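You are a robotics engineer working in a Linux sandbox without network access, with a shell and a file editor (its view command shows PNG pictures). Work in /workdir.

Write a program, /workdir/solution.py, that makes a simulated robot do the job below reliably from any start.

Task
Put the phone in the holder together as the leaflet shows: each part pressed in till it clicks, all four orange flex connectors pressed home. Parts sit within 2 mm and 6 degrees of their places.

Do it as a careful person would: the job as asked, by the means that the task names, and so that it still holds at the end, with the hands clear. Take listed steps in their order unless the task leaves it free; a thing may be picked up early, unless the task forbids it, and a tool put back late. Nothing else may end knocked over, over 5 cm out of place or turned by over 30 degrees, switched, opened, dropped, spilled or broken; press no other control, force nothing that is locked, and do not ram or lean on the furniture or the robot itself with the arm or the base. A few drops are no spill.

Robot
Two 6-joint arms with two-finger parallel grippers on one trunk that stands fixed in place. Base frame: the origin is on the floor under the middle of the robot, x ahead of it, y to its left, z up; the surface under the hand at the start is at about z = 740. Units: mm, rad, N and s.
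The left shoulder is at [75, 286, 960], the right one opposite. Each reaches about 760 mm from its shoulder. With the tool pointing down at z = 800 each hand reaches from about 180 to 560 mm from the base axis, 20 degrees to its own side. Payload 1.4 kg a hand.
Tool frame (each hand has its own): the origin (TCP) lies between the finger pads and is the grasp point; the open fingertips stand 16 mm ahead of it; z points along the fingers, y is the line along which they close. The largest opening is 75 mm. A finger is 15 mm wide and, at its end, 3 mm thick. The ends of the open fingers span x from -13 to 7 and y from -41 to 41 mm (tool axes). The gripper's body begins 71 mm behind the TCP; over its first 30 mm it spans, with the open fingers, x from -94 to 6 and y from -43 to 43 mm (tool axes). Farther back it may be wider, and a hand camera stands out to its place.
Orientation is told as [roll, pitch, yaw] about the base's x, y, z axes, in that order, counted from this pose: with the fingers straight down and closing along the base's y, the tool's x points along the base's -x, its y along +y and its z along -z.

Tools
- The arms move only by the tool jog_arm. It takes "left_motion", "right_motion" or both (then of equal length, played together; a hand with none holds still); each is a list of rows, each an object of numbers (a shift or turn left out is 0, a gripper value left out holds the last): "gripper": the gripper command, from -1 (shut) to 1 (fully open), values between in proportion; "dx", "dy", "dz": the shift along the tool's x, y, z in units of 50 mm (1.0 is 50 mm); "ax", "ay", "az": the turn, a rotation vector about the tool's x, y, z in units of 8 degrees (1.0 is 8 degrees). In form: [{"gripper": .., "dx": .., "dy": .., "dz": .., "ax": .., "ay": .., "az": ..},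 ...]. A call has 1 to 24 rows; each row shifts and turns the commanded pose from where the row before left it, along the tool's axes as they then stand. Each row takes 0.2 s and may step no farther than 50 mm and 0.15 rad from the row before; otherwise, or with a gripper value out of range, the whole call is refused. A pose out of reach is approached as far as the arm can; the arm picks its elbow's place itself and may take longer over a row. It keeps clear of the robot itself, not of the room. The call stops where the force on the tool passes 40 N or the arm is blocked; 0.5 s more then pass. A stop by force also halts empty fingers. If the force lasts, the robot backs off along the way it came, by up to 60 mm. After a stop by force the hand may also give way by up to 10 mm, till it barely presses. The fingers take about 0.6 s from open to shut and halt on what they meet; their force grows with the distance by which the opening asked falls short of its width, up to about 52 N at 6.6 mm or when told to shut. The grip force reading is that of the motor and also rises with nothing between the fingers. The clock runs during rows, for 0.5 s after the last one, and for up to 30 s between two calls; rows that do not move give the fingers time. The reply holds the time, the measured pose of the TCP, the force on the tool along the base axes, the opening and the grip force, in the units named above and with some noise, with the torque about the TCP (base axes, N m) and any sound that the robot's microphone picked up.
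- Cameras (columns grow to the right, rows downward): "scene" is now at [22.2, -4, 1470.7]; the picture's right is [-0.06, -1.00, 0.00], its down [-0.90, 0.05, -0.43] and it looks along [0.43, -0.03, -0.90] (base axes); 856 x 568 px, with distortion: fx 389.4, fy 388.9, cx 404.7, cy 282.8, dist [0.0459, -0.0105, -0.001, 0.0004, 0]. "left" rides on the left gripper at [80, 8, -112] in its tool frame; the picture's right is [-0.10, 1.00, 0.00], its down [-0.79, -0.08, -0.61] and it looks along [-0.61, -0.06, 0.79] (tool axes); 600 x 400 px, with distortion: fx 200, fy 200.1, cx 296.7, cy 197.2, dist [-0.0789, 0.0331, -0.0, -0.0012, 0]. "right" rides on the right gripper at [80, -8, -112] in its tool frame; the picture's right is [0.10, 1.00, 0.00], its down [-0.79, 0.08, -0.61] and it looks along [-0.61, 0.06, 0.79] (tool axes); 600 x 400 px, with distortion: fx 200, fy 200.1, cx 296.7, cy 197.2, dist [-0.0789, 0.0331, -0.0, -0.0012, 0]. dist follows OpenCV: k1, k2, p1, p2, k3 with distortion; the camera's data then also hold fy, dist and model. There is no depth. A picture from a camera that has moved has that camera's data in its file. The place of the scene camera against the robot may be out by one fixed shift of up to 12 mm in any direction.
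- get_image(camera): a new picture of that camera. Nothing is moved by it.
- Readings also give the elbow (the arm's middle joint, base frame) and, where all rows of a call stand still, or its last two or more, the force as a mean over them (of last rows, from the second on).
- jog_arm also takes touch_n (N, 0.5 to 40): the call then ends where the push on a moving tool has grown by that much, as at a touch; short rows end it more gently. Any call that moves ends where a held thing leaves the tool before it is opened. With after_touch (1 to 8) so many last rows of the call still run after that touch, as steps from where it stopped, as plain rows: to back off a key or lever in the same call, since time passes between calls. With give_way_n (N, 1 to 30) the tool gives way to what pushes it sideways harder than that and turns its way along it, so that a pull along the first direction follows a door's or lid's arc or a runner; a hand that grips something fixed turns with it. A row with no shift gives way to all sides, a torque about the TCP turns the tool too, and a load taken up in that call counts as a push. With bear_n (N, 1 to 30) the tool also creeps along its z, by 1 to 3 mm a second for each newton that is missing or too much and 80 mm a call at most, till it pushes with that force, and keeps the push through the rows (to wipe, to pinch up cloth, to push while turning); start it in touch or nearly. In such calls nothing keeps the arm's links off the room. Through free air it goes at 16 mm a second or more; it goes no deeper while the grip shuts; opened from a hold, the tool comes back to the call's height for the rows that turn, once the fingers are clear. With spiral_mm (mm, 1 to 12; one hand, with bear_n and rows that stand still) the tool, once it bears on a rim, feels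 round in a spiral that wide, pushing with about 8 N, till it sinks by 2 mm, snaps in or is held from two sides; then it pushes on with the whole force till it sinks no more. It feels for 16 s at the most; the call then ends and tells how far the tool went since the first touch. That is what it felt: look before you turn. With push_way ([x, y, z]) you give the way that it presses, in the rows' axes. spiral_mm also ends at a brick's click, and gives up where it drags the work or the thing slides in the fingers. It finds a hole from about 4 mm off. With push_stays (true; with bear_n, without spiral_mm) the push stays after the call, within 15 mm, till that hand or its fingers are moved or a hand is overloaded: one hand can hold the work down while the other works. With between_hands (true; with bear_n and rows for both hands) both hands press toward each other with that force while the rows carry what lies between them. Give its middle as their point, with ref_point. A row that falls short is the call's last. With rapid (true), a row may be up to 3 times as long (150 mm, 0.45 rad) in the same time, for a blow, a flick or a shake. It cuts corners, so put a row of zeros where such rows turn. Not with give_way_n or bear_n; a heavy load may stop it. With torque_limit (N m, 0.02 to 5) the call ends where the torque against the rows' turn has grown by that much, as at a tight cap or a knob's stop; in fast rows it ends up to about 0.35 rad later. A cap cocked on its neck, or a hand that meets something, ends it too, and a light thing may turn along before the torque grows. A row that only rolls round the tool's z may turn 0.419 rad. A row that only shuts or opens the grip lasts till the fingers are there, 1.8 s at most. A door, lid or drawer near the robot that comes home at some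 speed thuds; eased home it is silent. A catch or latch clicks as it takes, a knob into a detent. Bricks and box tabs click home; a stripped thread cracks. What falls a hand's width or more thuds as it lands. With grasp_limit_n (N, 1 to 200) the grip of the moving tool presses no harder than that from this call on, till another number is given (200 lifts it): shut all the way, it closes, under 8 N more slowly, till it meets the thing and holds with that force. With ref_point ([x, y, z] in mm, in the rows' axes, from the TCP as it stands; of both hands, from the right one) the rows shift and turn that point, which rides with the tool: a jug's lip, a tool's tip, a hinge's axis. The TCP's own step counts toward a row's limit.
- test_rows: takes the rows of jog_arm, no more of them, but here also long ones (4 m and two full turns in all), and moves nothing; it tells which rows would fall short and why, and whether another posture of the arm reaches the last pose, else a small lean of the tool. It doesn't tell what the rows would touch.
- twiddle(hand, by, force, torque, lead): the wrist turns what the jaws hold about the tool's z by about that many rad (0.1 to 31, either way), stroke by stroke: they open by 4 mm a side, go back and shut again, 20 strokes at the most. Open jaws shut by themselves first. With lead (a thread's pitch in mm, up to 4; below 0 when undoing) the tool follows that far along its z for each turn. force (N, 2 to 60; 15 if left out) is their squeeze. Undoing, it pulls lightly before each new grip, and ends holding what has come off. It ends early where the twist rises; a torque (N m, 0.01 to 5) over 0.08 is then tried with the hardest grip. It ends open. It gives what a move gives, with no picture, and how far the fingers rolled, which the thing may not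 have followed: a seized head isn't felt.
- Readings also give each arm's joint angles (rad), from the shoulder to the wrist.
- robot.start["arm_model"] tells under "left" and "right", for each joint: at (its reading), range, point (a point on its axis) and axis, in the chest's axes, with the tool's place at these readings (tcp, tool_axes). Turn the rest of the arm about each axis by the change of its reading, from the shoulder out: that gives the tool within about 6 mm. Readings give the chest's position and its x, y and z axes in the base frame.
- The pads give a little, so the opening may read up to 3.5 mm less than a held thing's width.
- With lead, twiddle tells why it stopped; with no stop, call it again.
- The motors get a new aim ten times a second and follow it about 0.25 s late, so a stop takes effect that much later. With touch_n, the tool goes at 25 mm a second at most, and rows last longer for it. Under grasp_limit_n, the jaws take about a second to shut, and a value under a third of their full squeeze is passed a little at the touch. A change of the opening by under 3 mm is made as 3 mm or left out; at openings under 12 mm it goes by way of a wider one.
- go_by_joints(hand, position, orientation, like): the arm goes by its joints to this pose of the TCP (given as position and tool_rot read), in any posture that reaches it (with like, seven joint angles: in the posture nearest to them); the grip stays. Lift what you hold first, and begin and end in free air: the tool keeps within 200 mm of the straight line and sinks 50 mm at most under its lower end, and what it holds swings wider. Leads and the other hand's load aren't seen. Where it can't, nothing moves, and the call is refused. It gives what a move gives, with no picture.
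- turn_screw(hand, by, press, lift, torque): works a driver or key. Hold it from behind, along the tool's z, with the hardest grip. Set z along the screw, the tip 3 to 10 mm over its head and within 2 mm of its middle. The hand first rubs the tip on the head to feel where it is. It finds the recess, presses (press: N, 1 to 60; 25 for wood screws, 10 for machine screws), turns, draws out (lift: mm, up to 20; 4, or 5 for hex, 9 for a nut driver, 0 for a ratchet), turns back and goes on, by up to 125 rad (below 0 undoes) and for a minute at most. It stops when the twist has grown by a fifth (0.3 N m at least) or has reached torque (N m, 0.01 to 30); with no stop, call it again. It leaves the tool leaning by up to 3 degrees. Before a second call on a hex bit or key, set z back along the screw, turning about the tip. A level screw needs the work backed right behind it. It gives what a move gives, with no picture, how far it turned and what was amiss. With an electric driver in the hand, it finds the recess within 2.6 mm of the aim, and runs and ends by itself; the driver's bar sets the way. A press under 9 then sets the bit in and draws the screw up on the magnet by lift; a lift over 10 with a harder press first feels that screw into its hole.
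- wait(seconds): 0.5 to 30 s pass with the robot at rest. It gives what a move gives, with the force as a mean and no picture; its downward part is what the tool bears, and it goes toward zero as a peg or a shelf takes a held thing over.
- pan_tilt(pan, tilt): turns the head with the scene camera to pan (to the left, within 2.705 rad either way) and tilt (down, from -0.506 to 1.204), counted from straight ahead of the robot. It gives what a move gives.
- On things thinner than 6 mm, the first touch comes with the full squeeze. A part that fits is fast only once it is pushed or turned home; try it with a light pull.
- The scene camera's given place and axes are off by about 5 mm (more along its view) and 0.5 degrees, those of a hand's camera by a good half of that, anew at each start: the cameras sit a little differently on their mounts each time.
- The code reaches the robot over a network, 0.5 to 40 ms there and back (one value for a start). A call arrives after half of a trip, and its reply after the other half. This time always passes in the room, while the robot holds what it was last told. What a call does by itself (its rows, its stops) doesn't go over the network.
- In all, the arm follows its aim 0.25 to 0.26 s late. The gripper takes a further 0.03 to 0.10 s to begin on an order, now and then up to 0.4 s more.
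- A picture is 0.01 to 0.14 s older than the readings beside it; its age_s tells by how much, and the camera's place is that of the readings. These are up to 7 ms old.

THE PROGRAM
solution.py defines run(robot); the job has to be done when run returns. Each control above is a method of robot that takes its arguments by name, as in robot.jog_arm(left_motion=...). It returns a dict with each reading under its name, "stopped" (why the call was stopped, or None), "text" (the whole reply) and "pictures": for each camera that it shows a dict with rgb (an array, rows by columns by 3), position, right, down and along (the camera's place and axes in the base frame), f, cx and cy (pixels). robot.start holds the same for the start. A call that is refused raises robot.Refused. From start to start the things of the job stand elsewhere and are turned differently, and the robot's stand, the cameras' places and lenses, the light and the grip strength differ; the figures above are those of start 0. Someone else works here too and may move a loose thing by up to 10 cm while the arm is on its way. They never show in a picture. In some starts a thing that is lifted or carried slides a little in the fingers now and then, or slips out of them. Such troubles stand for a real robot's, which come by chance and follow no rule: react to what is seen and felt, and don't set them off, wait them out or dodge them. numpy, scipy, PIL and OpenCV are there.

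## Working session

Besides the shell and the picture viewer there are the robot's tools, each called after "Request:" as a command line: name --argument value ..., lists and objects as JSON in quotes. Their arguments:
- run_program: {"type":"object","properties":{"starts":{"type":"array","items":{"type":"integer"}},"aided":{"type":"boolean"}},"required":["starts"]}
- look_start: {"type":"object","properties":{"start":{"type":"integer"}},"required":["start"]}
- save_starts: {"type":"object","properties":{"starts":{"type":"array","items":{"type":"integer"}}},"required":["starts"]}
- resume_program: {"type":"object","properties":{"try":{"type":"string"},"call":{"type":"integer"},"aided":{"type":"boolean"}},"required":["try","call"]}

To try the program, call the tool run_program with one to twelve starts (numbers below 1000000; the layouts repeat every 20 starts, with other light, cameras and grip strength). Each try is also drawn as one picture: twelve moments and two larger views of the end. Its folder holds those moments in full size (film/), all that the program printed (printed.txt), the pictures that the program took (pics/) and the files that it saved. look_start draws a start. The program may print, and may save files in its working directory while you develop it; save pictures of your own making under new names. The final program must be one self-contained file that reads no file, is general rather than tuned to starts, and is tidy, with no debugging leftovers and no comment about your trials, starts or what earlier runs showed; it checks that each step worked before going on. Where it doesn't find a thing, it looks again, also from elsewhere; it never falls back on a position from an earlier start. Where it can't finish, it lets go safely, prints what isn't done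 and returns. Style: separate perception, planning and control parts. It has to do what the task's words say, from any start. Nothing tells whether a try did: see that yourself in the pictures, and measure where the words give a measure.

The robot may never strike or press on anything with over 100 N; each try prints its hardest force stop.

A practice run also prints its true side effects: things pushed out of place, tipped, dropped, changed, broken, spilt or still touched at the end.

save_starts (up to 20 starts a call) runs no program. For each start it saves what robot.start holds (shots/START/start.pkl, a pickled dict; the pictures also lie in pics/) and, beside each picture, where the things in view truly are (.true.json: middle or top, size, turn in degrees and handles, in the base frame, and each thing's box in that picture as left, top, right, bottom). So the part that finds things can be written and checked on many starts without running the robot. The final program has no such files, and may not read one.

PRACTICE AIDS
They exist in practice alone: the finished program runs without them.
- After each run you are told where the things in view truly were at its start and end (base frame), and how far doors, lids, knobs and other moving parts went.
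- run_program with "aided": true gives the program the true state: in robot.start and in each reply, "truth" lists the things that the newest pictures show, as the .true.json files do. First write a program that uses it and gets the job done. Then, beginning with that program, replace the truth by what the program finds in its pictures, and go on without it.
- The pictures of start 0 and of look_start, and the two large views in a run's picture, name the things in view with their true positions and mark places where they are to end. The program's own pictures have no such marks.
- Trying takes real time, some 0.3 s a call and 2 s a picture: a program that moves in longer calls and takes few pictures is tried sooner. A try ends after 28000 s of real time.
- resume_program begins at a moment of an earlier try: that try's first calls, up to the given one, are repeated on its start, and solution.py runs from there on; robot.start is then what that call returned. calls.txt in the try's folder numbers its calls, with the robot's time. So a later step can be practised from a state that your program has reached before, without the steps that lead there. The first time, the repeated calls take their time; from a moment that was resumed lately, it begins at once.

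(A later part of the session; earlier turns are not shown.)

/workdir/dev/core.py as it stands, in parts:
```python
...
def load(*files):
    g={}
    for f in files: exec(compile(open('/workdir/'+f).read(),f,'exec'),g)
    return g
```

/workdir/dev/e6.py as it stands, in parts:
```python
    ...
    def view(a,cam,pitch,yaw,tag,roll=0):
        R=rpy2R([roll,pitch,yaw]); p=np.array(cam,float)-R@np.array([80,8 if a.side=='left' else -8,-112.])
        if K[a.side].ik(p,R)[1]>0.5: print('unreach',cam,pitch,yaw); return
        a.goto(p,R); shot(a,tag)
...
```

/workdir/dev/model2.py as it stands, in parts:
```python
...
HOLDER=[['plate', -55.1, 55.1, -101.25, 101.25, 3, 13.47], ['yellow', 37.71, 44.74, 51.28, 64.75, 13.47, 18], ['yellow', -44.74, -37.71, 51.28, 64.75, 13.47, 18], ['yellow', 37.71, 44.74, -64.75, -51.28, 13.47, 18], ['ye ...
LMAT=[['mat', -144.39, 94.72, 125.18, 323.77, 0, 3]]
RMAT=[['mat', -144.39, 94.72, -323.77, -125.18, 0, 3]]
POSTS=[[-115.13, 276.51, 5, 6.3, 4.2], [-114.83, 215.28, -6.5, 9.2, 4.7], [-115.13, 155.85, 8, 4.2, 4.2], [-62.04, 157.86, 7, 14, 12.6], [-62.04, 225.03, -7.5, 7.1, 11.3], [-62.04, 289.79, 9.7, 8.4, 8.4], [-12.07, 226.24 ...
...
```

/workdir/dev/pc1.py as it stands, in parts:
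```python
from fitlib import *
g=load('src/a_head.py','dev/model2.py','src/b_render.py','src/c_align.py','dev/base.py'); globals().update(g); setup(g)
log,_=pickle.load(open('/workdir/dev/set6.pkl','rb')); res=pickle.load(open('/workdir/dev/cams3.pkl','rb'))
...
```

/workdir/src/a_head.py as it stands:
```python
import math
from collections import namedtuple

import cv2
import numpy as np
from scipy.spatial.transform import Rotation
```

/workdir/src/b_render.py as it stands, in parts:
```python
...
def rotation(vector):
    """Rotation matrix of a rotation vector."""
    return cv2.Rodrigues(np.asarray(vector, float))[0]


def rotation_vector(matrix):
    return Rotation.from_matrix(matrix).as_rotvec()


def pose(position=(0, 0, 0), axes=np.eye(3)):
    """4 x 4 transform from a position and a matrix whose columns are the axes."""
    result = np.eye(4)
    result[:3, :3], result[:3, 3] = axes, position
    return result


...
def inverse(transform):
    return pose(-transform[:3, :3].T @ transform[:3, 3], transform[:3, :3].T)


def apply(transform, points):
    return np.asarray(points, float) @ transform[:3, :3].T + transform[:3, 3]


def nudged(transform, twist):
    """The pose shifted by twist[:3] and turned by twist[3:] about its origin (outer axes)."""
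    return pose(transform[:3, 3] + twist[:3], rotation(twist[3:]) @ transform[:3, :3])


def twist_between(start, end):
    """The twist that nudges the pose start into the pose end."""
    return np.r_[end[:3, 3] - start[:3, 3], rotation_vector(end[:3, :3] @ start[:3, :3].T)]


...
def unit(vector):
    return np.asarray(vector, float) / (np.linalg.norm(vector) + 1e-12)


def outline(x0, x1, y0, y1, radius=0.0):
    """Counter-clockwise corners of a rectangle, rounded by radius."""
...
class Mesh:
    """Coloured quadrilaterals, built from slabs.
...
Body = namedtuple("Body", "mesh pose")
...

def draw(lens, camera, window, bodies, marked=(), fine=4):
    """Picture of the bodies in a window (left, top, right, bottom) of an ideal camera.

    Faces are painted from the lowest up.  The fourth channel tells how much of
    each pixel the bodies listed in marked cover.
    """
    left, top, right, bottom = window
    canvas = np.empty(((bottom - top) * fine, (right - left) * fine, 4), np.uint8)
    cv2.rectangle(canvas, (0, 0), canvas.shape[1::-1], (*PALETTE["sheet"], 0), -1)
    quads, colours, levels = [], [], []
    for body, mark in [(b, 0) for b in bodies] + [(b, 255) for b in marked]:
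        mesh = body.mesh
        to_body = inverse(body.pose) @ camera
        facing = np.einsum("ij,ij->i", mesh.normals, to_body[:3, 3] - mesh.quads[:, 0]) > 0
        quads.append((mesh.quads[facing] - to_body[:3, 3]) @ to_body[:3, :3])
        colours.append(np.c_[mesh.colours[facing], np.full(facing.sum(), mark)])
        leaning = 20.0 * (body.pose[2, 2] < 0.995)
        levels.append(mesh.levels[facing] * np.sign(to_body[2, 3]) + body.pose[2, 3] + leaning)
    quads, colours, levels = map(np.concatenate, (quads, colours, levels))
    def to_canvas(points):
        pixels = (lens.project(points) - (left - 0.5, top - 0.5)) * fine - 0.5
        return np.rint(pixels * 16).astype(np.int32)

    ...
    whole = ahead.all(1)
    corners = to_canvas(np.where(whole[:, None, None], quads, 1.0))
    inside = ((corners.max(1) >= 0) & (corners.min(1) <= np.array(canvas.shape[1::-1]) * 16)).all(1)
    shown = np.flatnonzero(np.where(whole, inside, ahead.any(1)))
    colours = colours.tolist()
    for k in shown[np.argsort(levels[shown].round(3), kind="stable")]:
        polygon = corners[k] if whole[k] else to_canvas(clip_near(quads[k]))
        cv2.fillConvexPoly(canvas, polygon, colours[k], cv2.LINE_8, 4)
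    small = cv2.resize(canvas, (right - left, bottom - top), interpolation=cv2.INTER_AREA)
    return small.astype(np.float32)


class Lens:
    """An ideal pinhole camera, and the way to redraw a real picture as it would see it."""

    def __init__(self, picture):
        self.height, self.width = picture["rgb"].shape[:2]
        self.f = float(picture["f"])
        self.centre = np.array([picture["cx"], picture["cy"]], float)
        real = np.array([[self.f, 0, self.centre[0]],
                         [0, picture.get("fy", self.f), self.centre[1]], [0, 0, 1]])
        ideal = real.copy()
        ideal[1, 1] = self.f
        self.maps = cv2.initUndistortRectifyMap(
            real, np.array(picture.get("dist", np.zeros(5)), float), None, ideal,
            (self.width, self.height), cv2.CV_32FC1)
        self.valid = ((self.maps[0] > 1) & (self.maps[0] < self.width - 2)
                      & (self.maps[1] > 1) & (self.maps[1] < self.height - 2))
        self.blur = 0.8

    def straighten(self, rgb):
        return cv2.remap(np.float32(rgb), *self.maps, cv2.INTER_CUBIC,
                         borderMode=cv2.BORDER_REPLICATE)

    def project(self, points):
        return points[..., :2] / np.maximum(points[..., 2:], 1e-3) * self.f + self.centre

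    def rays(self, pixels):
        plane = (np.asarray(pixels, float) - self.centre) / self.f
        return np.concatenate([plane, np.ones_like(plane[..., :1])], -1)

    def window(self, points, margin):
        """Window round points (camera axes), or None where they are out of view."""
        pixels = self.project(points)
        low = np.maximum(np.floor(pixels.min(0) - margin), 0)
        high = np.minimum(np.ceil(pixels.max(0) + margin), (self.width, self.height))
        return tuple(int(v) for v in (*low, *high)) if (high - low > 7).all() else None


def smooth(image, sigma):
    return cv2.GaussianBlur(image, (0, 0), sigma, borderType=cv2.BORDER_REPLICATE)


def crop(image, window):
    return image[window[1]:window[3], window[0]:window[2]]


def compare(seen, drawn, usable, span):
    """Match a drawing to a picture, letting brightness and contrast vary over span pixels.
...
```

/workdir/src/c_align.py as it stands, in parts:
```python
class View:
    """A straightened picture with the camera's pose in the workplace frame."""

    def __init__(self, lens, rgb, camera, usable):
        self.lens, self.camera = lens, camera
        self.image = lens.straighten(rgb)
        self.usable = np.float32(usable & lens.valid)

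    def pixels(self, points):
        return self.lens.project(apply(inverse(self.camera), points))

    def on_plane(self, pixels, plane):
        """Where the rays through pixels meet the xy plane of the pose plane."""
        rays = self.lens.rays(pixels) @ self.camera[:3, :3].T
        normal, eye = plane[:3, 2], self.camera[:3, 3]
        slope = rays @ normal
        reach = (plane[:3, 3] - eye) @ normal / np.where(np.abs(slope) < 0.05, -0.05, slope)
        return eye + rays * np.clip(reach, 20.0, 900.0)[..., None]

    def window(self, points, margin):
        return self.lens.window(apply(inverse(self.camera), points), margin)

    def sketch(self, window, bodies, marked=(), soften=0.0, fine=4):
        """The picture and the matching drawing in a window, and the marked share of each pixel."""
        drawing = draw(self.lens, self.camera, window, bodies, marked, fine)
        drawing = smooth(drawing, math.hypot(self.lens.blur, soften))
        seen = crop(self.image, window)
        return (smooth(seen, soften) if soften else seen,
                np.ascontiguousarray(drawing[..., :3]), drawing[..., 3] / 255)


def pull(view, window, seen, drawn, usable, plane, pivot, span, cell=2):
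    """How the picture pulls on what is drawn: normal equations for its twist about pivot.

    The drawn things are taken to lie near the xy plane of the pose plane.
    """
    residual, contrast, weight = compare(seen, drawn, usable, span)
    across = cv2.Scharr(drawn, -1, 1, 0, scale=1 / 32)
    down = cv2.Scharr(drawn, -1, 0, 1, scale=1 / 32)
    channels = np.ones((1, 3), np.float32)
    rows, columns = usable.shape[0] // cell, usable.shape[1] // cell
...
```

View /tmp/a.png

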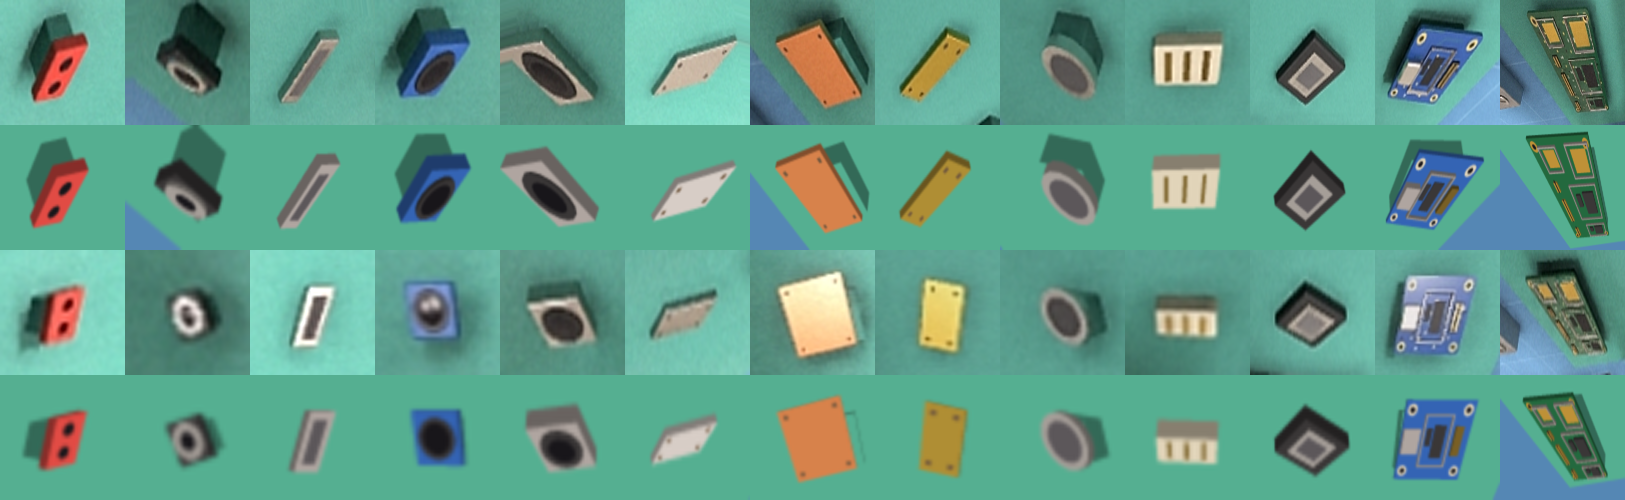

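```bash
cd /workdir && cat > src/a_model.py <<'E'
# ---------------------------------------------------------------------------
# What the things look like (mm).  The workplace frame has its origin on the
# table under the middle of the phone; x points away from the robot, y left.
# ---------------------------------------------------------------------------

SIDE_SHADE = 0.6
PIXEL_TRUST = 0.3
PALETTE = dict(
    sheet=(85, 135, 180), line=(103, 153, 196), mat=(85, 175, 145), plate=(170, 164, 165),
    yellow=(215, 170, 45), navy=(58, 62, 88), dark=(58, 55, 55), floor=(182, 173, 167),
    steel=(160, 152, 145), lilac=(190, 140, 215), pale=(170, 160, 180),
    grey=(92, 87, 90), orange=(222, 118, 35), white=(220, 212, 205), black=(36, 34, 34),
    finger=(42, 44, 44), pad=(66, 70, 68), red=(225, 75, 68), blue=(52, 100, 180), ring=(165, 158, 152),
    lens=(24, 22, 26), tin=(215, 205, 198), copper=(215, 130, 75), brass=(185, 150, 55),
    ivory=(225, 212, 185), olive=(120, 95, 38), gold=(190, 145, 55), pcb=(35, 105, 62),
    coal=(66, 62, 64), ash=(104, 98, 100), tape=(170, 115, 40), body=(175, 165, 160),
    spot=(110, 85, 60), print=(150, 145, 142))


def block(colour, x, y, length, width, z0, z1, radius=0, wall=0):
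    """A slab given by its middle and its size."""
    return colour, x - length / 2, x + length / 2, y - width / 2, y + width / 2, z0, z1, radius, wall


def disc(colour, x, y, diameter, z0, z1):
    return block(colour, x, y, diameter, diameter, z0, z1, diameter)


def corners(x, y):
    return [(x, y), (-x, y), (-x, -y), (x, -y)]


def shield(colour, length, width):
    return [block(colour, 0, 0, length, width, 0, 2)] + [
        block("spot", x, y, 1, 1, 2, 2) for x, y in corners(length / 2 - 2, width / 2 - 2)]


def board(colour, length, width, x, y):
    return [block(colour, 0, 0, length, width, 0, BOARD)] + [
        disc(shade, *corner, size, BOARD, BOARD)
        for corner in corners(x, y) for shade, size in (("ivory", 3.6), ("lens", 1.8))]


def fence(x, y, length, width):
    return block("steel", x, y, length + 1.9, width + 1.9, BOARD, BOARD + 1.2, 0, 0.5)


def socket(x, y, length):
    return [block("gold", x, y, length, 2.8, BOARD, BOARD + 1.1),
            block("lens", x, y, length, 0.9, BOARD + 1.1, BOARD + 1.1)]


MAT, POST, FLOOR, BOARD = 3.0, 10.0, 16.8, 1.2
SHAPES = {
    "light sensor": [block("red", 0, 0, 9, 6, 0, 3), disc("lens", 2, 0, 2.2, 3, 3),
                     disc("lens", -2, 0, 2.2, 3, 3)],
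    "selfie camera": [block("dark", 0, 0, 6, 6, 0, 2.6), disc("ring", 0, 0, 5.3, 2.6, 3.3),
                      disc("lens", 0, 0, 3, 3.3, 3.3)],
    "earpiece": [block("body", 0, 0, 13, 6, 0, 3.1), block("grey", 0, 0, 9.2, 3.1, 3.1, 3.1)],
    "logic board": board("pcb", 58, 37, 26.4, 15.9) + [
        fence(21.7, 7.05, 10, 16), fence(0.5, 6, 20, 18), fence(-20.3, 9.9, 12, 12),
        fence(-21.7, -8.45, 8, 8),
        block("gold", -20.3, 9.9, 9.6, 9.6, BOARD, BOARD), block("gold", -21.7, -8.45, 6.7, 6.7, BOARD, BOARD),
        block("dark", 21.5, 9.25, 6.7, 7.8, BOARD, 1.8), block("dark", 20.6, 2.1, 3.5, 3.3, BOARD, 1.8),
        block("dark", 0.5, 8.5, 13.7, 8.8, BOARD, 1.8), block("dark", -1.4, 0.45, 7.6, 3.5, BOARD, 1.8),
        *socket(22, -13.05, 7.6), *socket(4.6, -13.05, 15.6), *socket(-10.1, -13.05, 5.6)],
    "tin shield": shield("tin", 10, 16),
    "copper shield": shield("copper", 20, 18),
    "wide-angle camera": [block("blue", 0, 0, 8, 8, 0, 3.3), disc("dark", 0, 0, 6.4, 3.3, 4.1),
                          disc("lens", 0, 0, 4.4, 4.1, 4.1)],
    "main camera": [block("body", 0, 0, 12, 12, 0, 3.6), disc("dark", 0, 0, 9.4, 3.6, 4.3),
                    disc("lens", 0, 0, 6, 4.3, 4.3)],
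    "port board": board("blue", 26, 27, 10, 11) + [
        fence(0, 0.15, 15, 9), block("dark", 0, 1.5, 10.6, 4.5, BOARD, 1.6),
        block("dark", -1.5, -2.7, 5.7, 2, BOARD, 1.6), *socket(0, 9.1, 9.7),
        block("body", 0, -10.05, 8.2, 6.6, BOARD, 3.6)],
    "brass shield": shield("brass", 15, 9),
    "vibration motor": [disc("ring", 0, 0, 10, 0, 3), disc("grey", 0, 0, 7.2, 3, 3)],
    "earphone jack": [block("ivory", 0, 0, 6, 12, 0, 4)] + [
        block("olive", 0, y, 4.6, 1.1, 4, 4) for y in (-3.4, 0, 3.4)],
    "loudspeaker": [block("dark", 0, 0, 15, 23, 0, 3.6), block("ring", 0, 0, 10.2, 14.6, 3.6, 3.6),
                    block("grey", 0, 0, 5.8, 10, 3.6, 3.6)],
    "pouch battery": [block("dark", 0, 0, 58, 76, 0, 5), block("yellow", 0, 36, 58, 4, 5, 5)],
    "speaker cover": [block("coal", 0, 0, 74, 34, 0, 2)],
    "camera cover": [block("coal", 0, 0, 74, 52, 0, 2)]}

# A finger from its tip up, in tool axes: x and z of its near and far edge, then how far its
# inner face and the outer side of its near and far edge stand off the opening.
FINGER = np.array([(6, 16.1, -4.5, 16, 0.1, 2.6, 2.6), (5.8, -9.6, -18.9, 1.8, 0.3, 7.7, 6),
                   (5.7, -27.4, -37.7, -20, 1.5, 15, 11), (5.3, -48.5, -60, -40, 2.8, 24.2, 16)])
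SHUT_OVERLAP = 2.25
E
python - <<'E'
exec(open('/workdir/dev/model2.py').read())
import pprint
s="HOLDER = "+pprint.pformat([tuple(r) for r in HOLDER],width=120,compact=True)+"\n"
s+=f"MATS = {[tuple(LMAT[0]),tuple(RMAT[0])]}\n"
P=[[-114.8, 274.9, 5, 6.3, 4.2],[-114.8,215.3,-6.5,9.2,4.4],[-114.7, 155.1, 8, 4.3, 4.3],[-61.9, 157.9, 7, 14.1, 12.8]]+POSTS[4:6]+[[-12.2, 224.6, -5, 5.7, 5.7],[45.3,173,-5,40.6,26]]+POSTS[8:]
s+=f"POSTS = {[tuple(p) for p in P]}\n"
s+='''GRID = ([block("line", -10.2 + 50 * k, 0, 0.8, 690, 0, 0) for k in range(-3, 4)]
        + [block("line", 0, -10.4 + 50 * k, 330, 0.8, 0, 0) for k in range(-6, 8)])
'''
open('/workdir/src/a_place.py','w').write(s)
print(s)
E
```

```text
HOLDER = [('plate', -55.1, 55.1, -101.25, 101.25, 3, 13.47), ('yellow', 37.71, 44.74, 51.28, 64.75, 13.47, 18),
 ('yellow', -44.74, -37.71, 51.28, 64.75, 13.47, 18), ('yellow', 37.71, 44.74, -64.75, -51.28, 13.47, 18),
 ('yellow', -44.74, -37.71, -64.75, -51.28, 13.47, 18), ('yellow', -13.78, 13.78, 82.85, 89.89, 13.47, 18),
 ('yellow', -13.78, 13.78, -89.89, -82.85, 13.47, 18), ('navy', -37, 37, -82.15, 82.15, 13.47, 19.51, 9.45, 1.51),
 ('dark', -36.2, 36.2, -81.45, 81.45, 16.79, 16.79, 9.05), ('floor', -30.17, 30.17, -50.28, 70.39, 16.79, 16.79),
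 ('pale', -12.27, 11.97, 46.25, 66.16, 16.79, 16.79), ('grey', -27.45, -15.38, 55.3, 67.37, 16.79, 16.79),
 ('dark', 17.29, 27.25, -43.34, 24.94, 16.79, 16.79), ('dark', -27.45, -19.41, -43.34, 24.94, 16.79, 16.79),
 ('lilac', 15.28, 25.24, -14.28, -8.35, 16.79, 16.79), ('lilac', 15.28, 25.24, -40.52, -34.49, 16.79, 16.79),
 ('lilac', -27.45, -17.4, -14.28, -8.35, 16.79, 16.79),
 ('orange', [[12.47, 30.17], [-3.72, 30.17], [-3.72, -19.61], [4.93, -19.61], [12.47, -8.25]], 16.79, 16.79),
 ('orange', [[4.93, -15.08], [-3.72, -15.08], [-5.13, -22.12], [-5.13, -47.76], [4.93, -47.76]], 16.79, 16.79),
 ('orange', -13.27, -7.24, 11.97, 30.17, 16.79, 16.79), ('white', 0.9, 11.16, 3.82, 13.88, 16.79, 16.79),
 ('steel', 29.76, 30.57, -47.26, 70.39, 16.79, 19.1), ('steel', -30.87, -30.06, -47.26, 70.39, 16.79, 19.1),
 ('steel', -30.17, 30.17, 70.59, 71.29, 16.79, 18.9), ('steel', -30.17, 30.17, 29.76, 32.18, 16.79, 19.41),
 ('steel', -30.17, 30.17, -50.58, -47.46, 16.79, 19.1), ('steel', 32.58, 33.58, -50.78, 60.83, 16.79, 17.09),
 ('steel', 12.57, 27.65, 71.39, 80.14, 16.79, 18, 0, 0.45), ('steel', -4.32, 4.32, 71.39, 80.14, 16.79, 18, 0, 0.45),
 ('steel', -24.74, -13.27, 71.39, 80.14, 16.79, 18, 0, 0.45),
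 ('steel', 21.22, 33.48, -64.55, -52.08, 16.79, 18.1, 6.13, 0.5),
 ('steel', 17.19, 25.94, -79.33, -65.16, 16.79, 18.1, 0, 0.5),
 ('steel', -33.08, -15.89, -77.32, -51.88, 16.79, 18.1, 0, 0.45), ('black', 13.47, 14.48, -80.44, -52.59, 16.79, 17.7),
 ('black', -14.48, -13.47, -80.44, -52.59, 16.79, 17.7)]
MATS = [('mat', -144.39, 94.72, 125.18, 323.77, 0, 3), ('mat', -144.39, 94.72, -323.77, -125.18, 0, 3)]
POSTS = [(-114.8, 274.9, 5, 6.3, 4.2), (-114.8, 215.3, -6.5, 9.2, 4.4), (-114.7, 155.1, 8, 4.3, 4.3), (-61.9, 157.9, 7, 14.1, 12.8), (-62.04, 225.03, -7.5, 7.1, 11.3), (-62.04, 289.79, 9.7, 8.4, 8.4), (-12.2, 224.6, -5, 5.7, 5.7), (45.3, 173, -5, 40.6, 26), (47.26, 275.51, -1, 52, 36), (-112.11, -165.91, 11, 18, 19), (-111.91, -229.66, -7.5, 10.6, 5.9), (-112.11, -288.58, 0, 7, 7), (-55.1, -166.81, -6.5, 10.3, 16.2), (-55, -239.61, 8.1, 4.9, 8.1), (42.23, -184.01, 3, 40, 53), (42.23, -288.58, -4, 52, 24)]
GRID = ([block("line", -10.2 + 50 * k, 0, 0.8, 690, 0, 0) for k in range(-3, 4)]
        + [block("line", 0, -10.4 + 50 * k, 330, 0.8, 0, 0) for k in range(-6, 8)])
```

```bash
cd /workdir && grep -n "flap\|FL\b\|PV" dev/fit5.py | head -20; python - <<'E'
import pickle
r=pickle.load(open('/workdir/dev/m2.pkl','rb')); print(r[-2]); print(r[-1])
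st=pickle.load(open('/workdir/shots/6/start.pkl','rb')); print([k for k in st]); print(st['text'][:300]); print({k:v for k,v in st['pictures']['scene'].items() if k!='rgb'})
E
```

```text
8:FL={'display':[['orange',-8,8,0,11.5,-0.3,0.7],['black',-6.5,6.5,7,9.5,-1.3,-0.3]],'finger':[['orange',-3,3,0,11.5,-0.3,0.7],['black',-2,2,7,9.5,-1.3,-0.3]],'port':[['orange',-5,5,0,12,-0.3,0.7],['black',-4,4,7.5,10,-1.3,-0.3]]}
9:PV={'display':[4.4,31,20,0],'finger':[-10.3,31,20,0],'port':[0,-49,20,math.pi]}
13:def build(i): return [Body(mesh_of(s),pose()) for s in (HOLDER[:13],HOLDER[13:26],HOLDER[26:],LMAT+RMAT+[post_slab(p) for p in POSTS],grid_slabs(GRID[0]))]+[Body(mesh_of(FL[k]),flat_pose(*PV[k])@pose(axes=rotation((math.radians(120),0,0)))) for k in FL]
29:for k in FL:
30:    for s in FL[k]:
32:    P.append(([(FL[k][1],3,1)],0.25,1)); P.append(([(FL[k][0],6,1)],0.25,0.5))
33:    P+=[([(PV[k],c,1)],0.25,0.5) for c in range(3)]
38:print({k:rnd(v) for k,v in FL.items()},{k:rnd(v) for k,v in PV.items()})
40:pickle.dump((HOLDER,LMAT,RMAT,POSTS,GRID,cams,sel,hid,FL,PV),open('/workdir/dev/m2.pkl','wb'))
{'display': [['orange', np.float64(-7.977616614189867), np.float64(7.977616614189867), 0, np.float64(11.255394004747666), -0.3, np.float64(-0.1579830768477097)], ['black', np.float64(-6.9928303550180715), np.float64(6.9928303550180715), np.float64(6.783165272136668), np.float64(8.119593419686503), -1.3, -0.3]], 'finger': [['orange', np.float64(-2.9728004960531225), np.float64(2.9728004960531225), 0, np.float64(11.493248258499504), -0.3, np.float64(-0.05738408011576089)], ['black', np.float64(-2.0746196800761827), np.float64(2.0746196800761827), np.float64(6.719737551670531), np.float64(8.21578692917517), -1.3, -0.3]], 'port': [['orange', np.float64(-4.892687979757353), np.float64(4.892687979757353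), 0, np.float64(11.154370588042495), -0.3, np.float64(-0.03955241261901154)], ['black', np.float64(-4.105519372539989), np.float64(4.105519372539989), np.float64(7.065021016274892), np.float64(8.343692655054983), -1.3, -0.3]]}
{'display': [np.float64(4.148829428322773), np.float64(30.55537826745055), np.float64(19.365361438755126), 0], 'finger': [np.float64(-10.260263394018704), np.float64(30.543912767088344), np.float64(19.35918380436029), 0], 'port': [np.float64(-0.451796942235172), np.float64(-48.49969610422656), np.float64(20.1533863892686), 3.141592653589793]}
['stopped', 'text', 'clock', 'left_position', 'left_tool_rot', 'left_force', 'left_wrist_torque', 'left_gripper_width', 'left_gripper_force', 'left_joint angles', 'left_elbow', 'right_position', 'right_tool_rot', 'right_force', 'right_wrist_torque', 'right_gripper_width', 'right_gripper_force', 'right_joint angles', 'right_elbow', 'chest position', 'chest axes', 'head pan, tilt', 'pictures', 'arm_model']
clock: 0.0
left_position: [342.0, 286.3, 965.8]
left_tool_rot: [0.007, -0.01, -0.007]
left_force: [-0.7, 0.7, -0.9]
left_wrist_torque: [0.02, -0.04, 0.0]
left_gripper_width: 74.9
left_gripper_force: 0.1
left_joint angles: [0.045, 0.197, 0.0, 1.662, 1.272, 1.578, 0.038]
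left_elbow: [132.0, 297.1, 121
{'position': array([  20.5,   15.5, 1470.7]), 'right': array([ 0.2273, -0.9738,  0.    ]), 'down': array([-0.8776, -0.2048, -0.4334]), 'along': array([ 0.422 ,  0.0985, -0.9012]), 'f': 399.8, 'cx': 404.7, 'cy': 282.8, 'fy': 399.3, 'dist': array([ 0.0459, -0.0105, -0.001 ,  0.0004,  0.    ]), 'model': 'radial', 'age_s': 0.049}
```

```bash
cd /workdir && python - <<'E'
s=open('src/b_render.py').read()
s=s.replace("def draw(lens, camera, window, bodies, marked=(), fine=4):","def draw(lens, camera, window, bodies, marked=(), overlay=(), fine=4):")
s=s.replace('''    Faces are painted from the lowest up.  The fourth channel tells how much of
    each pixel the bodies listed in marked cover.
''','''    Faces are painted from the lowest up, then the overlay (colour, points in camera
    axes).  The fourth channel tells how much of each pixel the marked bodies cover.
''')
s=s.replace('''    small = cv2.resize(canvas''','''    for colour, points in overlay:
        cv2.fillConvexPoly(canvas, cv2.convexHull(to_canvas(points)), (*PALETTE[colour], 0), cv2.LINE_8, 4)
    small = cv2.resize(canvas''')
a=s.index("class Lens:"); b=s.index("def smooth(")
s=s[:a]+'''class Lens:
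    """An ideal pinhole camera; blur is the width of its edges in pixels."""

    def __init__(self, f, centre, size, blur):
        self.f, self.centre, self.size, self.blur = f, np.array(centre, float), size, blur

    def reduced(self, factor):
        size = (self.size[0] // factor, self.size[1] // factor)
        return Lens(self.f / factor, (self.centre + 0.5) / factor - 0.5, size, max(self.blur / factor, 0.3))

    def project(self, points):
        return points[..., :2] / np.maximum(points[..., 2:], 1e-3) * self.f + self.centre

    def rays(self, pixels):
        plane = (np.asarray(pixels, float) - self.centre) / self.f
        return np.concatenate([plane, np.ones_like(plane[..., :1])], -1)

    def window(self, points, margin):
        """Window round points (camera axes), or None where they are out of view."""
        if (points[:, 2] < 20).any():
            return None
        pixels = self.project(points)
        low = np.maximum(np.floor(pixels.min(0) - margin), 0)
        high = np.minimum(np.ceil(pixels.max(0) + margin), self.size)
        return tuple(int(v) for v in (*low, *high)) if (high - low > 7).all() else None


def straighten(picture, rows=None, blur=0.8):
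    """The top rows of a picture without distortion: its lens, its pixels and which are valid."""
    height, width = picture["rgb"].shape[:2]
    lens = Lens(float(picture["f"]), (picture["cx"], picture["cy"]), (width, rows or height), blur)
    ideal = np.array([[lens.f, 0, lens.centre[0]], [0, lens.f, lens.centre[1]], [0, 0, 1]])
    real = ideal.copy()
    real[1, 1] = picture.get("fy", lens.f)
    across, down = cv2.initUndistortRectifyMap(
        real, np.array(picture.get("dist", np.zeros(5)), float), None, ideal, lens.size, cv2.CV_32FC1)
    image = cv2.remap(np.float32(picture["rgb"]), across, down, cv2.INTER_CUBIC,
                      borderMode=cv2.BORDER_REPLICATE)
    return lens, image, np.float32((across > 1) & (across < width - 2) & (down > 1) & (down < height - 2))


def camera_of(picture):
    """The pose that the robot gives for a picture's camera, in its base frame."""
    u, _, v = np.linalg.svd(np.array([picture["right"], picture["down"], picture["along"]], float).T)
    return pose(picture["position"], u @ v)


def finger_faces(opening, mount):
    """The fingers as an overlay for a camera mounted at that pose in the tool frame."""
    faces, to_camera = [], inverse(mount)
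    camera_side = math.copysign(1, mount[1, 3])
    for side in (-camera_side, camera_side):
        rings = np.array([[(xn, inner, zn), (xf, inner, zf), (xf, far, zf), (xn, near, zn)]
                          for xn, zn, xf, zf, inner, near, far in FINGER])
        rings[..., 1] = side * (rings[..., 1] + opening / 2)
        rings = apply(to_camera, rings)
        faces += [("finger", rings[k:k + 2].reshape(-1, 3)) for k in range(len(rings) - 1)]
        if side * mount[1, 3] < opening / 2:
            faces += [("pad", rings[k:k + 2, :2].reshape(-1, 3)) for k in range(len(rings) - 1)]
    return faces


'''+s[b:]
s=s.replace('''    quads, colours, levels = [], [], []
    for body, mark''','''    quads, colours, levels = [np.zeros((0, 4, 3))], [np.zeros((0, 4))], [np.zeros(0)]
    for body, mark''')
open('src/b_render.py','w').write(s)
s=open('src/c_align.py').read()
a=s.index("def pull(")
s='''class View:
    """A straightened picture with its camera's pose in the workplace frame."""

    def __init__(self, lens, image, valid, camera, fingers=()):
        self.lens, self.image, self.valid, self.camera, self.fingers = lens, image, valid, camera, fingers
        self.whole = (0, 0, *lens.size)

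    def reduced(self, factor):
        lens = self.lens.reduced(factor)
        rows, columns = lens.size[1] * factor, lens.size[0] * factor
        image, valid = (cv2.resize(layer[:rows, :columns], lens.size, interpolation=cv2.INTER_AREA)
                        for layer in (self.image, self.valid))
        return View(lens, image, np.float32(valid > 0.99), self.camera, self.fingers)

    def pixels(self, points):
        return self.lens.project(apply(inverse(self.camera), points))

    def on_plane(self, pixels, plane):
        """Where the rays through pixels meet the xy plane of the pose plane."""
        rays = self.lens.rays(pixels) @ self.camera[:3, :3].T
        normal, eye = plane[:3, 2], self.camera[:3, 3]
        slope = rays @ normal
        reach = (plane[:3, 3] - eye) @ normal / np.where(np.abs(slope) < 0.05, -0.05, slope)
        return eye + rays * np.clip(reach, 20.0, 1500.0)[..., None]

    def window(self, points, margin):
        return self.lens.window(apply(inverse(self.camera), points), margin)

    def clear_of_fingers(self, margin):
        """Mask of the valid pixels that lie at least margin pixels off the fingers."""
        clear = np.ones(self.valid.shape, np.uint8)
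        for _, points in self.fingers:
            cv2.fillConvexPoly(clear, cv2.convexHull(np.int32(self.lens.project(points) * 16)), 0, cv2.LINE_8, 4)
        return self.valid * cv2.erode(clear, np.ones((2 * margin + 1,) * 2, np.uint8))

    def over(self, x0, x1, y0, y1):
        """Mask of the pixels that look at this rectangle of the table."""
        width, height = self.lens.size
        spots = self.on_plane(np.dstack(np.meshgrid(np.arange(width), np.arange(height))), pose())
        x, y, z = np.moveaxis(spots, -1, 0)
        return np.float32((x > x0) & (x < x1) & (y > y0) & (y < y1) & (np.abs(z) < 1))

    def seen(self, window, soften=0.0):
        return smooth(crop(self.image, window), soften) if soften else crop(self.image, window)

    def drawn(self, window, bodies, marked=(), soften=0.0):
        """What a window should show, and the marked bodies' share of each of its pixels."""
        drawing = draw(self.lens, self.camera, window, bodies, marked, self.fingers)
        drawing = smooth(drawing, math.hypot(self.lens.blur, soften))
        return np.ascontiguousarray(drawing[..., :3]), drawing[..., 3] / 255


def camera_pull(view, bodies, usable, soften, span, cell):
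    """Normal equations for the twist of the camera that makes the drawing match the picture."""
    drawn = view.drawn(view.whole, bodies, soften=soften)[0]
    residual, contrast, weight = compare(view.seen(view.whole, soften), drawn, usable, span)
    across = cv2.Scharr(drawn, -1, 1, 0, scale=1 / 32)
    down = cv2.Scharr(drawn, -1, 0, 1, scale=1 / 32)
    channels = np.ones((1, 3), np.float32)
    rows, columns = usable.shape[0] // cell, usable.shape[1] // cell

    def pooled(a, b, factor):
        product = (cv2.transform(a * b, channels) * factor)[:rows * cell, :columns * cell]
        return cv2.resize(product, (columns, rows), interpolation=cv2.INTER_AREA).ravel()

    once = weight * contrast * (cell * cell * PIXEL_TRUST)
    twice = once * contrast
    uu, uv, vv = pooled(across, across, twice), pooled(across, down, twice), pooled(down, down, twice)
    ru, rv = pooled(across, residual, once), pooled(down, residual, once)
    cells = np.flatnonzero(uu + vv > 1e-4)
    pixels = np.c_[cells % columns, cells // columns] * cell + (cell - 1) / 2
    arms = view.on_plane(pixels, pose((0, 0, POST))) - view.camera[:3, 3]
    axes = view.camera[:3, :3]
    local = arms @ axes
    flows = []
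    for k in (0, 1):
        shift = (axes[:, k] - np.outer(local[:, k] / local[:, 2], axes[:, 2])) * view.lens.f / local[:, 2:]
        flows.append(np.c_[shift, np.cross(arms, shift)])
    ju, jv = flows
    mixed = (ju.T * uv[cells]) @ jv
    matrix = (ju.T * uu[cells]) @ ju + mixed + mixed.T + (jv.T * vv[cells]) @ jv
    return matrix, ju.T @ ru[cells] + jv.T @ rv[cells]


def track(view, bodies, doubt, factors):
    """Move the view's camera till the bodies are drawn where the picture shows them.

    doubt is the covariance of the camera's pose beforehand, factors the reductions of the
    picture to work through.  Returns the information matrix that the picture gives.
    """
    start, stiffness = view.camera, np.linalg.inv(doubt)
    for factor in factors:
        small = view.reduced(factor)
        usable = small.clear_of_fingers(2 if factor == 1 else 1) * small.over(*WORKPLACE)
        for _ in range(4 if factor == 1 else 6):
            matrix, force = camera_pull(small, bodies, usable, 0.9 * (factor > 1), 4, max(4 // factor, 1))
            step = np.linalg.solve(matrix + stiffness, force - stiffness @ twist_between(start, small.camera))
            view.camera = small.camera = nudged(small.camera, step)
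            if np.linalg.norm(step * LEVER) < 0.12 * factor ** 1.5:
                break
    return matrix


def fit(residuals, start, steps, spread, rounds=5, centre=None):
    """Gauss-Newton fit of a few numbers to pictures.

    residuals(values) lists, for each picture, (seen, drawn, usable, span).  The values are
    expected within spread of centre.  Returns the values and their covariance.
    """
    values, steps = np.array(start, float), np.asarray(steps, float)
    centre = values.copy() if centre is None else centre
    stiffness = np.diag(np.asarray(spread, float) ** -2.0)
    for _ in range(rounds):
        matrix, force = stiffness.copy(), stiffness @ (centre - values)
        shifted = [[residuals(values + sign * step) for sign in (1, -1)] for step in np.diag(steps)]
        for k, (seen, drawn, usable, span) in enumerate(residuals(values)):
            residual, contrast, weight = compare(seen, drawn, usable, span)
            root = np.sqrt(weight * PIXEL_TRUST)[..., None]
            slopes = np.array([((plus[k][1] - minus[k][1]) * (root * contrast[..., None])).ravel()
                               for plus, minus in shifted]) / (2 * steps[:, None])
            matrix += slopes @ slopes.T
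            force += slopes @ (residual * root).ravel()
        change = np.linalg.solve(matrix, force)
        values += change / max(1.0, np.abs(change / steps).max() / 5)
        if np.abs(change / steps).max() < 0.1:
            break
    return values, np.linalg.inv(matrix)
'''
open('src/c_align.py','w').write(s)
E
cat >> src/a_place.py <<'E'
WORKPLACE = (-160, 115, -335, 335)
LEVER = np.array([1, 1, 1, 150, 150, 150])
TABLE = 740.0
E
cat > src/d_arm.py <<'E'
# ---------------------------------------------------------------------------
# Control: one arm
# ---------------------------------------------------------------------------

TOOL_DOWN = np.diag([-1.0, 1.0, -1.0])
MOVING_JOINTS = [0, 1, 3, 4, 5, 6]
FRICTION_BAND = np.array([2.5, 4.5, 4.0, 9.0, 8.5, 9.5]) / 1000
TIP = 16.0


class Kinematics:
    """The arm's chain of joints, as the robot describes it, in the base frame."""

    def __init__(self, model, chest):
        self.zero = np.array(model["at"], float)[MOVING_JOINTS]
        self.limits = np.array(model["range"], float)[MOVING_JOINTS].T
        self.points = apply(chest, model["point"])[MOVING_JOINTS]
        self.axes = np.array([unit(chest[:3, :3] @ model["axis"][k]) for k in MOVING_JOINTS])
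        u, _, v = np.linalg.svd(np.array(model["tool_axes"], float).T)
        self.tool = chest @ pose(model["tcp"], u @ v)

    def forward(self, joints):
        """The tool's pose and its Jacobian."""
        link, axes, points = np.eye(4), [], []
        for axis, point, angle in zip(self.axes, self.points, joints - self.zero):
            axes.append(link[:3, :3] @ axis)
            points.append(apply(link, point))
            turn = rotation(axis * angle)
            link = link @ pose(point - turn @ point, turn)
        tool, axes = link @ self.tool, np.array(axes)
        return tool, np.vstack([np.cross(axes, tool[:3, 3] - points).T, axes.T])

    def solve(self, goal, joints, forward=None):
        """Joint angles near the given ones that reach goal, and by how much they miss it."""
        for _ in range(40):
            tool, jacobian = (forward or self.forward)(joints)
            miss = twist_between(tool, goal) * LEVER
            if np.linalg.norm(miss) < 0.005:
                break
            jacobian = jacobian * LEVER[:, None]
            step = np.linalg.solve(jacobian.T @ jacobian + 9 * np.eye(6), jacobian.T @ miss)
            joints = np.clip(joints + step / max(1.0, np.abs(step).max() / 0.4), *self.limits)
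        return joints, np.linalg.norm(miss)


class Calibration:
    """Where the tool truly is in the workplace at given joint readings; learnt from each look.

    A Kalman filter over the joints' play, offsets, sag and scale, and the arm's foot.
    """

    SPREAD = np.r_[[0.003] * 6, [0.04] * 6, [0.04] * 6, [0.015] * 6, [25] * 3, [0.02] * 3]
    MIDDLE = np.array([0, 0.6, 1.8, 0.6, 1.57, 0])

    def __init__(self, kinematics, workplace):
        self.kinematics, self.to_workplace = kinematics, inverse(workplace)
        self.state, self.covariance = np.zeros(len(self.SPREAD)), np.diag(self.SPREAD ** 2)
        self.last_joints = self.MIDDLE

    def _terms(self, joints):
        tool, jacobian = self.kinematics.forward(joints)
        to_weight = tool[:3, :3] @ (-30, 0, -130)
        load = (jacobian[2] + np.cross(jacobian[3:].T, to_weight)[:, 2]) / 300
        play = np.exp(-np.abs(joints - self.last_joints) / 0.15)
        return np.hstack([np.diag(term) for term in (play, np.ones(6), load, joints - self.MIDDLE)])

    def forward(self, joints):
        """The tool's true pose and its Jacobian, in the workplace frame."""
        tool, jacobian = self.kinematics.forward(joints + self._terms(joints) @ self.state[:24])
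        foot = pose(self.state[24:27], rotation(self.state[27:])) @ self.to_workplace
        return foot @ tool, np.kron(np.eye(2), foot[:3, :3]) @ jacobian

    def expect(self, joints, mount):
        """The camera's expected pose, the covariance of that, and its slope by the state."""
        kept = np.r_[np.diag(self._terms(joints)), np.ones(24)]
        self.state, self.last_joints = self.state * kept, joints
        self.covariance = self.covariance * np.outer(kept, kept) + np.diag((1 - kept ** 2) * self.SPREAD ** 2)
        self.covariance[:6, :6] += np.eye(6) * 0.001 ** 2
        tool, jacobian = self.forward(joints)
        camera = tool @ mount
        by_joint = jacobian.copy()
        by_joint[:3] += np.cross(jacobian[3:].T, camera[:3, 3] - tool[:3, 3]).T
        by_foot = np.eye(6)
        by_foot[:3, 3:] = np.cross(np.eye(3), camera[:3, 3] - self.state[24:27]).T
        slope = np.hstack([by_joint @ self._terms(joints), by_foot])
        return camera, slope @ self.covariance @ slope.T, slope

    def learn(self, slope, surprise, noise):
        gain = self.covariance @ slope.T @ np.linalg.inv(slope @ self.covariance @ slope.T + noise)
        self.state = self.state + gain @ surprise
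        self.covariance = self.covariance - gain @ slope @ self.covariance
        self.covariance = (self.covariance + self.covariance.T) / 2


class Arm:
    """Moves one arm by true poses in the workplace frame."""

    def __init__(self, robot, side):
        self.robot, self.side = robot, side
        start = robot.start
        chest = pose(start["chest position"], np.array(start["chest axes"], float).T)
        self.kinematics = Kinematics(start["arm_model"][side], chest)
        self.calibration = Calibration(self.kinematics, pose((0, 0, TABLE)))
        self.take_reading(start)
        self.command = self.joints
        self.mount = inverse(self.read_pose) @ camera_of(start["pictures"][side])
        self.blur = 0.8

    def take_reading(self, reply):
        self.reply = reply
        axes = Rotation.from_euler("xyz", reply[self.side + "_tool_rot"]).as_matrix() @ TOOL_DOWN
        self.read_pose = pose(reply[self.side + "_position"], axes)
        guess = np.array(reply[self.side + "_joint angles"], float)[MOVING_JOINTS]
        self.joints = self.kinematics.solve(self.read_pose, guess)[0]
        self.opening = float(reply[self.side + "_gripper_width"])
        self.force = np.array(reply[self.side + "_force"], float)

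    @property
    def tool(self):
        return self.calibration.forward(self.joints)[0]

    def joints_for(self, goal):
        return self.kinematics.solve(goal, self.joints, self.calibration.forward)

    def rows_through(self, waypoints, stride=40.0):
        """Rows that take the commanded pose straight through these joint angles in turn."""
        rows, here = [], self.kinematics.forward(self.command)[0]
        for joints in waypoints:
            start, there = here, self.kinematics.forward(joints)[0]
            twist = twist_between(start, there)
            count = max(1, math.ceil(np.linalg.norm(twist[:3]) / stride), math.ceil(np.linalg.norm(twist[3:]) / 0.14))
            for k in range(count):
                step = inverse(here) @ nudged(start, twist * (k + 1) / count)
                values = np.r_[step[:3, 3] / 50, np.degrees(rotation_vector(step[:3, :3])) / 8]
                rows.append(dict(zip(("dx", "dy", "dz", "ax", "ay", "az"), map(float, values))))
                here = here @ step
        return rows

    def play(self, rows, **options):
        for first in range(0, len(rows), 24):
            self.take_reading(self.robot.jog_arm(**{self.side + "_motion": rows[first:first + 24]}, **options))
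            if self.reply["stopped"]:
                break
        return self.reply["stopped"]

    def run(self, waypoints, stride=40.0, rest=1, opening=None, **options):
        """Command these joint angles in turn; returns why the robot stopped early, if it did."""
        rows = self.rows_through(waypoints, stride) + [{}] * rest
        if opening is not None:
            rows[0] = dict(rows[0], gripper=float(np.clip(opening / 37.5 - 1, -1, 1)))
        stopped = self.play(rows, **options)
        self.command = self.joints if stopped else waypoints[-1]
        return stopped

    def move(self, *goals, **options):
        """Go straight through true poses, leading each joint by its friction at the end."""
        waypoints = [self.joints]
        for goal in goals:
            joints, miss = self.joints_for(goal)
            if miss > 1.0:
                raise OutOfReach(f"the {self.side} arm cannot reach {goal[:3, 3].round()}")
            waypoints.append(joints)
        travel = waypoints[-1] - waypoints[-2]
        waypoints[-1] = waypoints[-1] + 0.6 * FRICTION_BAND * np.clip(travel / FRICTION_BAND, -1, 1)
        return self.run(waypoints[1:], **options)

    def grip(self, opening, **options):
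        return self.play([{"gripper": float(np.clip(opening / 37.5 - 1, -1, 1))}], **options)


class OutOfReach(Exception):
    pass


def tool_pose(tip, yaw=0.0, lean=0.0):
    """The tool with the middle of its fingertips at tip, turned by yaw, leaning ahead by lean."""
    axes = rotation((0, 0, yaw)) @ rotation((0, -lean, 0)) @ TOOL_DOWN
    return pose(np.asarray(tip, float) - TIP * axes[:, 2], axes)


def tip_of(tool):
    return apply(tool, (0, 0, TIP))
E
cat > dev/lib.py <<'E'
import sys,pickle,time,glob,json,os
sys.path.insert(0,'/workdir/dev')
SRC=['a_head','a_model','a_place','b_render','c_align','d_arm']
for _f in SRC+sorted(os.path.basename(p)[:-3] for p in glob.glob('/workdir/src/[e-z]_*.py')):
    exec(compile(open(f'/workdir/src/{_f}.py').read(),f'/workdir/src/{_f}.py','exec'))
np.set_printoptions(linewidth=200,suppress=True)
def show(ims,path='/tmp/a.png',s=2,cols=1):
    H=max(p.shape[0] for p in ims); W=max(p.shape[1] for p in ims)
    ims=[np.pad(p,((0,H+1-p.shape[0]),(0,W+1-p.shape[1]),(0,0))) for p in ims]
    ims+=[ims[0]*0]*(-len(ims)%cols)
    im=np.vstack([np.hstack(ims[i:i+cols]) for i in range(0,len(ims),cols)])
    cv2.imwrite(path,cv2.resize(np.uint8(np.clip(im,0,255))[...,::-1],None,fx=s,fy=s,interpolation=cv2.INTER_CUBIC))
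def rnd(x,n=1):
    if isinstance(x,(list,tuple,np.ndarray)): return [rnd(a,n) for a in x]
    return x if isinstance(x,str) else (round(float(x),n) if round(float(x),n)%1 else int(round(float(x))))
E
cat > dev/t1.py <<'E'
from lib import *
log,_=pickle.load(open('/workdir/dev/set6.pkl','rb')); res=pickle.load(open('/workdir/dev/cams3.pkl','rb')); S,m=pickle.load(open('/workdir/dev/fing.pkl','rb'))
def post_slab(x,y,a,sx,sy): return ('mat',outline(-sx/2,sx/2,-sy/2,sy/2)@rotation((0,0,math.radians(a)))[:2,:2].T+(x,y),MAT,POST)
static=[Body(Mesh(HOLDER+MATS+GRID+[post_slab(*p) for p in POSTS]),pose())]
rng=np.random.default_rng(0)
for i in (9,10,13,17,20,25,74,75,78,82,83,86,87):
    l=log[i]; side=l['side']; s=l['state']
    mount=nudged(inverse(pose(s[side+'_position'],Rotation.from_euler('xyz',s[side+'_tool_rot']).as_matrix()@TOOL_DOWN))@camera_of(l['pic']),m[side])
    out=[];t=time.time()
    for k in range(6):
        lens,im,valid=straighten(l['pic'],224,0.6)
        d=rng.normal(size=6)*[10,10,10,.05,.05,.05]*(k>0)
        v=View(lens,im,valid,nudged(res[i][0],d),finger_faces(s[side+'_gripper_width'],mount))
        H=track(v,static,np.diag(np.array([20,20,20,.08,.08,.08])**2),(8,4,2,1))
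        out.append(np.linalg.norm(twist_between(res[i][0],v.camera)*LEVER))
    print(i,np.round(out,2),round((time.time()-t)/6,2),np.sqrt(np.diag(np.linalg.inv(H))).round(4))
E
cd dev && python t1.py
```

```text
9 [0.18 0.18 0.19 0.18 0.18 0.18] 0.09 [0.0638 0.0344 0.0189 0.0002 0.0004 0.0001]
10 [0.47 0.46 0.46 0.46 0.47 0.47] 0.07 [0.0625 0.0402 0.015  0.0002 0.0004 0.0001]
13 [1.03 1.03 1.01 1.02 1.03 1.03] 0.09 [0.1074 0.0573 0.0218 0.0002 0.0005 0.0001]
17 [0.06 0.06 0.06 0.06 0.06 0.07] 0.07 [0.0858 0.0335 0.0287 0.0001 0.0005 0.0002]
20 [0.3  0.3  0.3  0.29 0.3  0.3 ] 0.08 [0.0971 0.0671 0.0578 0.0003 0.0005 0.0002]
25 [0.71 0.82 0.8  0.79 0.8  0.71] 0.1 [0.1271 0.091  0.0812 0.0005 0.0007 0.0002]
74 [0.49 0.49 0.48 0.48 0.48 0.49] 0.09 [0.1467 0.0963 0.1047 0.0003 0.0005 0.0002]
75 [0.18 0.2  0.2  0.19 0.2  0.2 ] 0.09 [0.1403 0.068  0.0709 0.0002 0.0005 0.0002]
78 [0.48 0.49 0.51 0.49 0.48 0.48] 0.08 [0.1285 0.0765 0.0535 0.0002 0.0005 0.0001]
82 [0.29 0.3  0.28 0.28 0.3  0.28] 0.08 [0.1384 0.0978 0.1203 0.0003 0.0005 0.0002]
83 [0.36 0.38 0.36 0.38 0.38 0.37] 0.08 [0.1591 0.0766 0.0751 0.0003 0.0005 0.0002]
86 [ 0.12 91.83  0.12  0.11  0.12  0.12] 0.09 [0.1164 0.0796 0.0605 0.0002 0.0004 0.0001]
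87 [0.32 0.32 0.36 0.33 0.35 0.36] 0.09 [0.106  0.0621 0.0387 0.0002 0.0004 0.0002]
```

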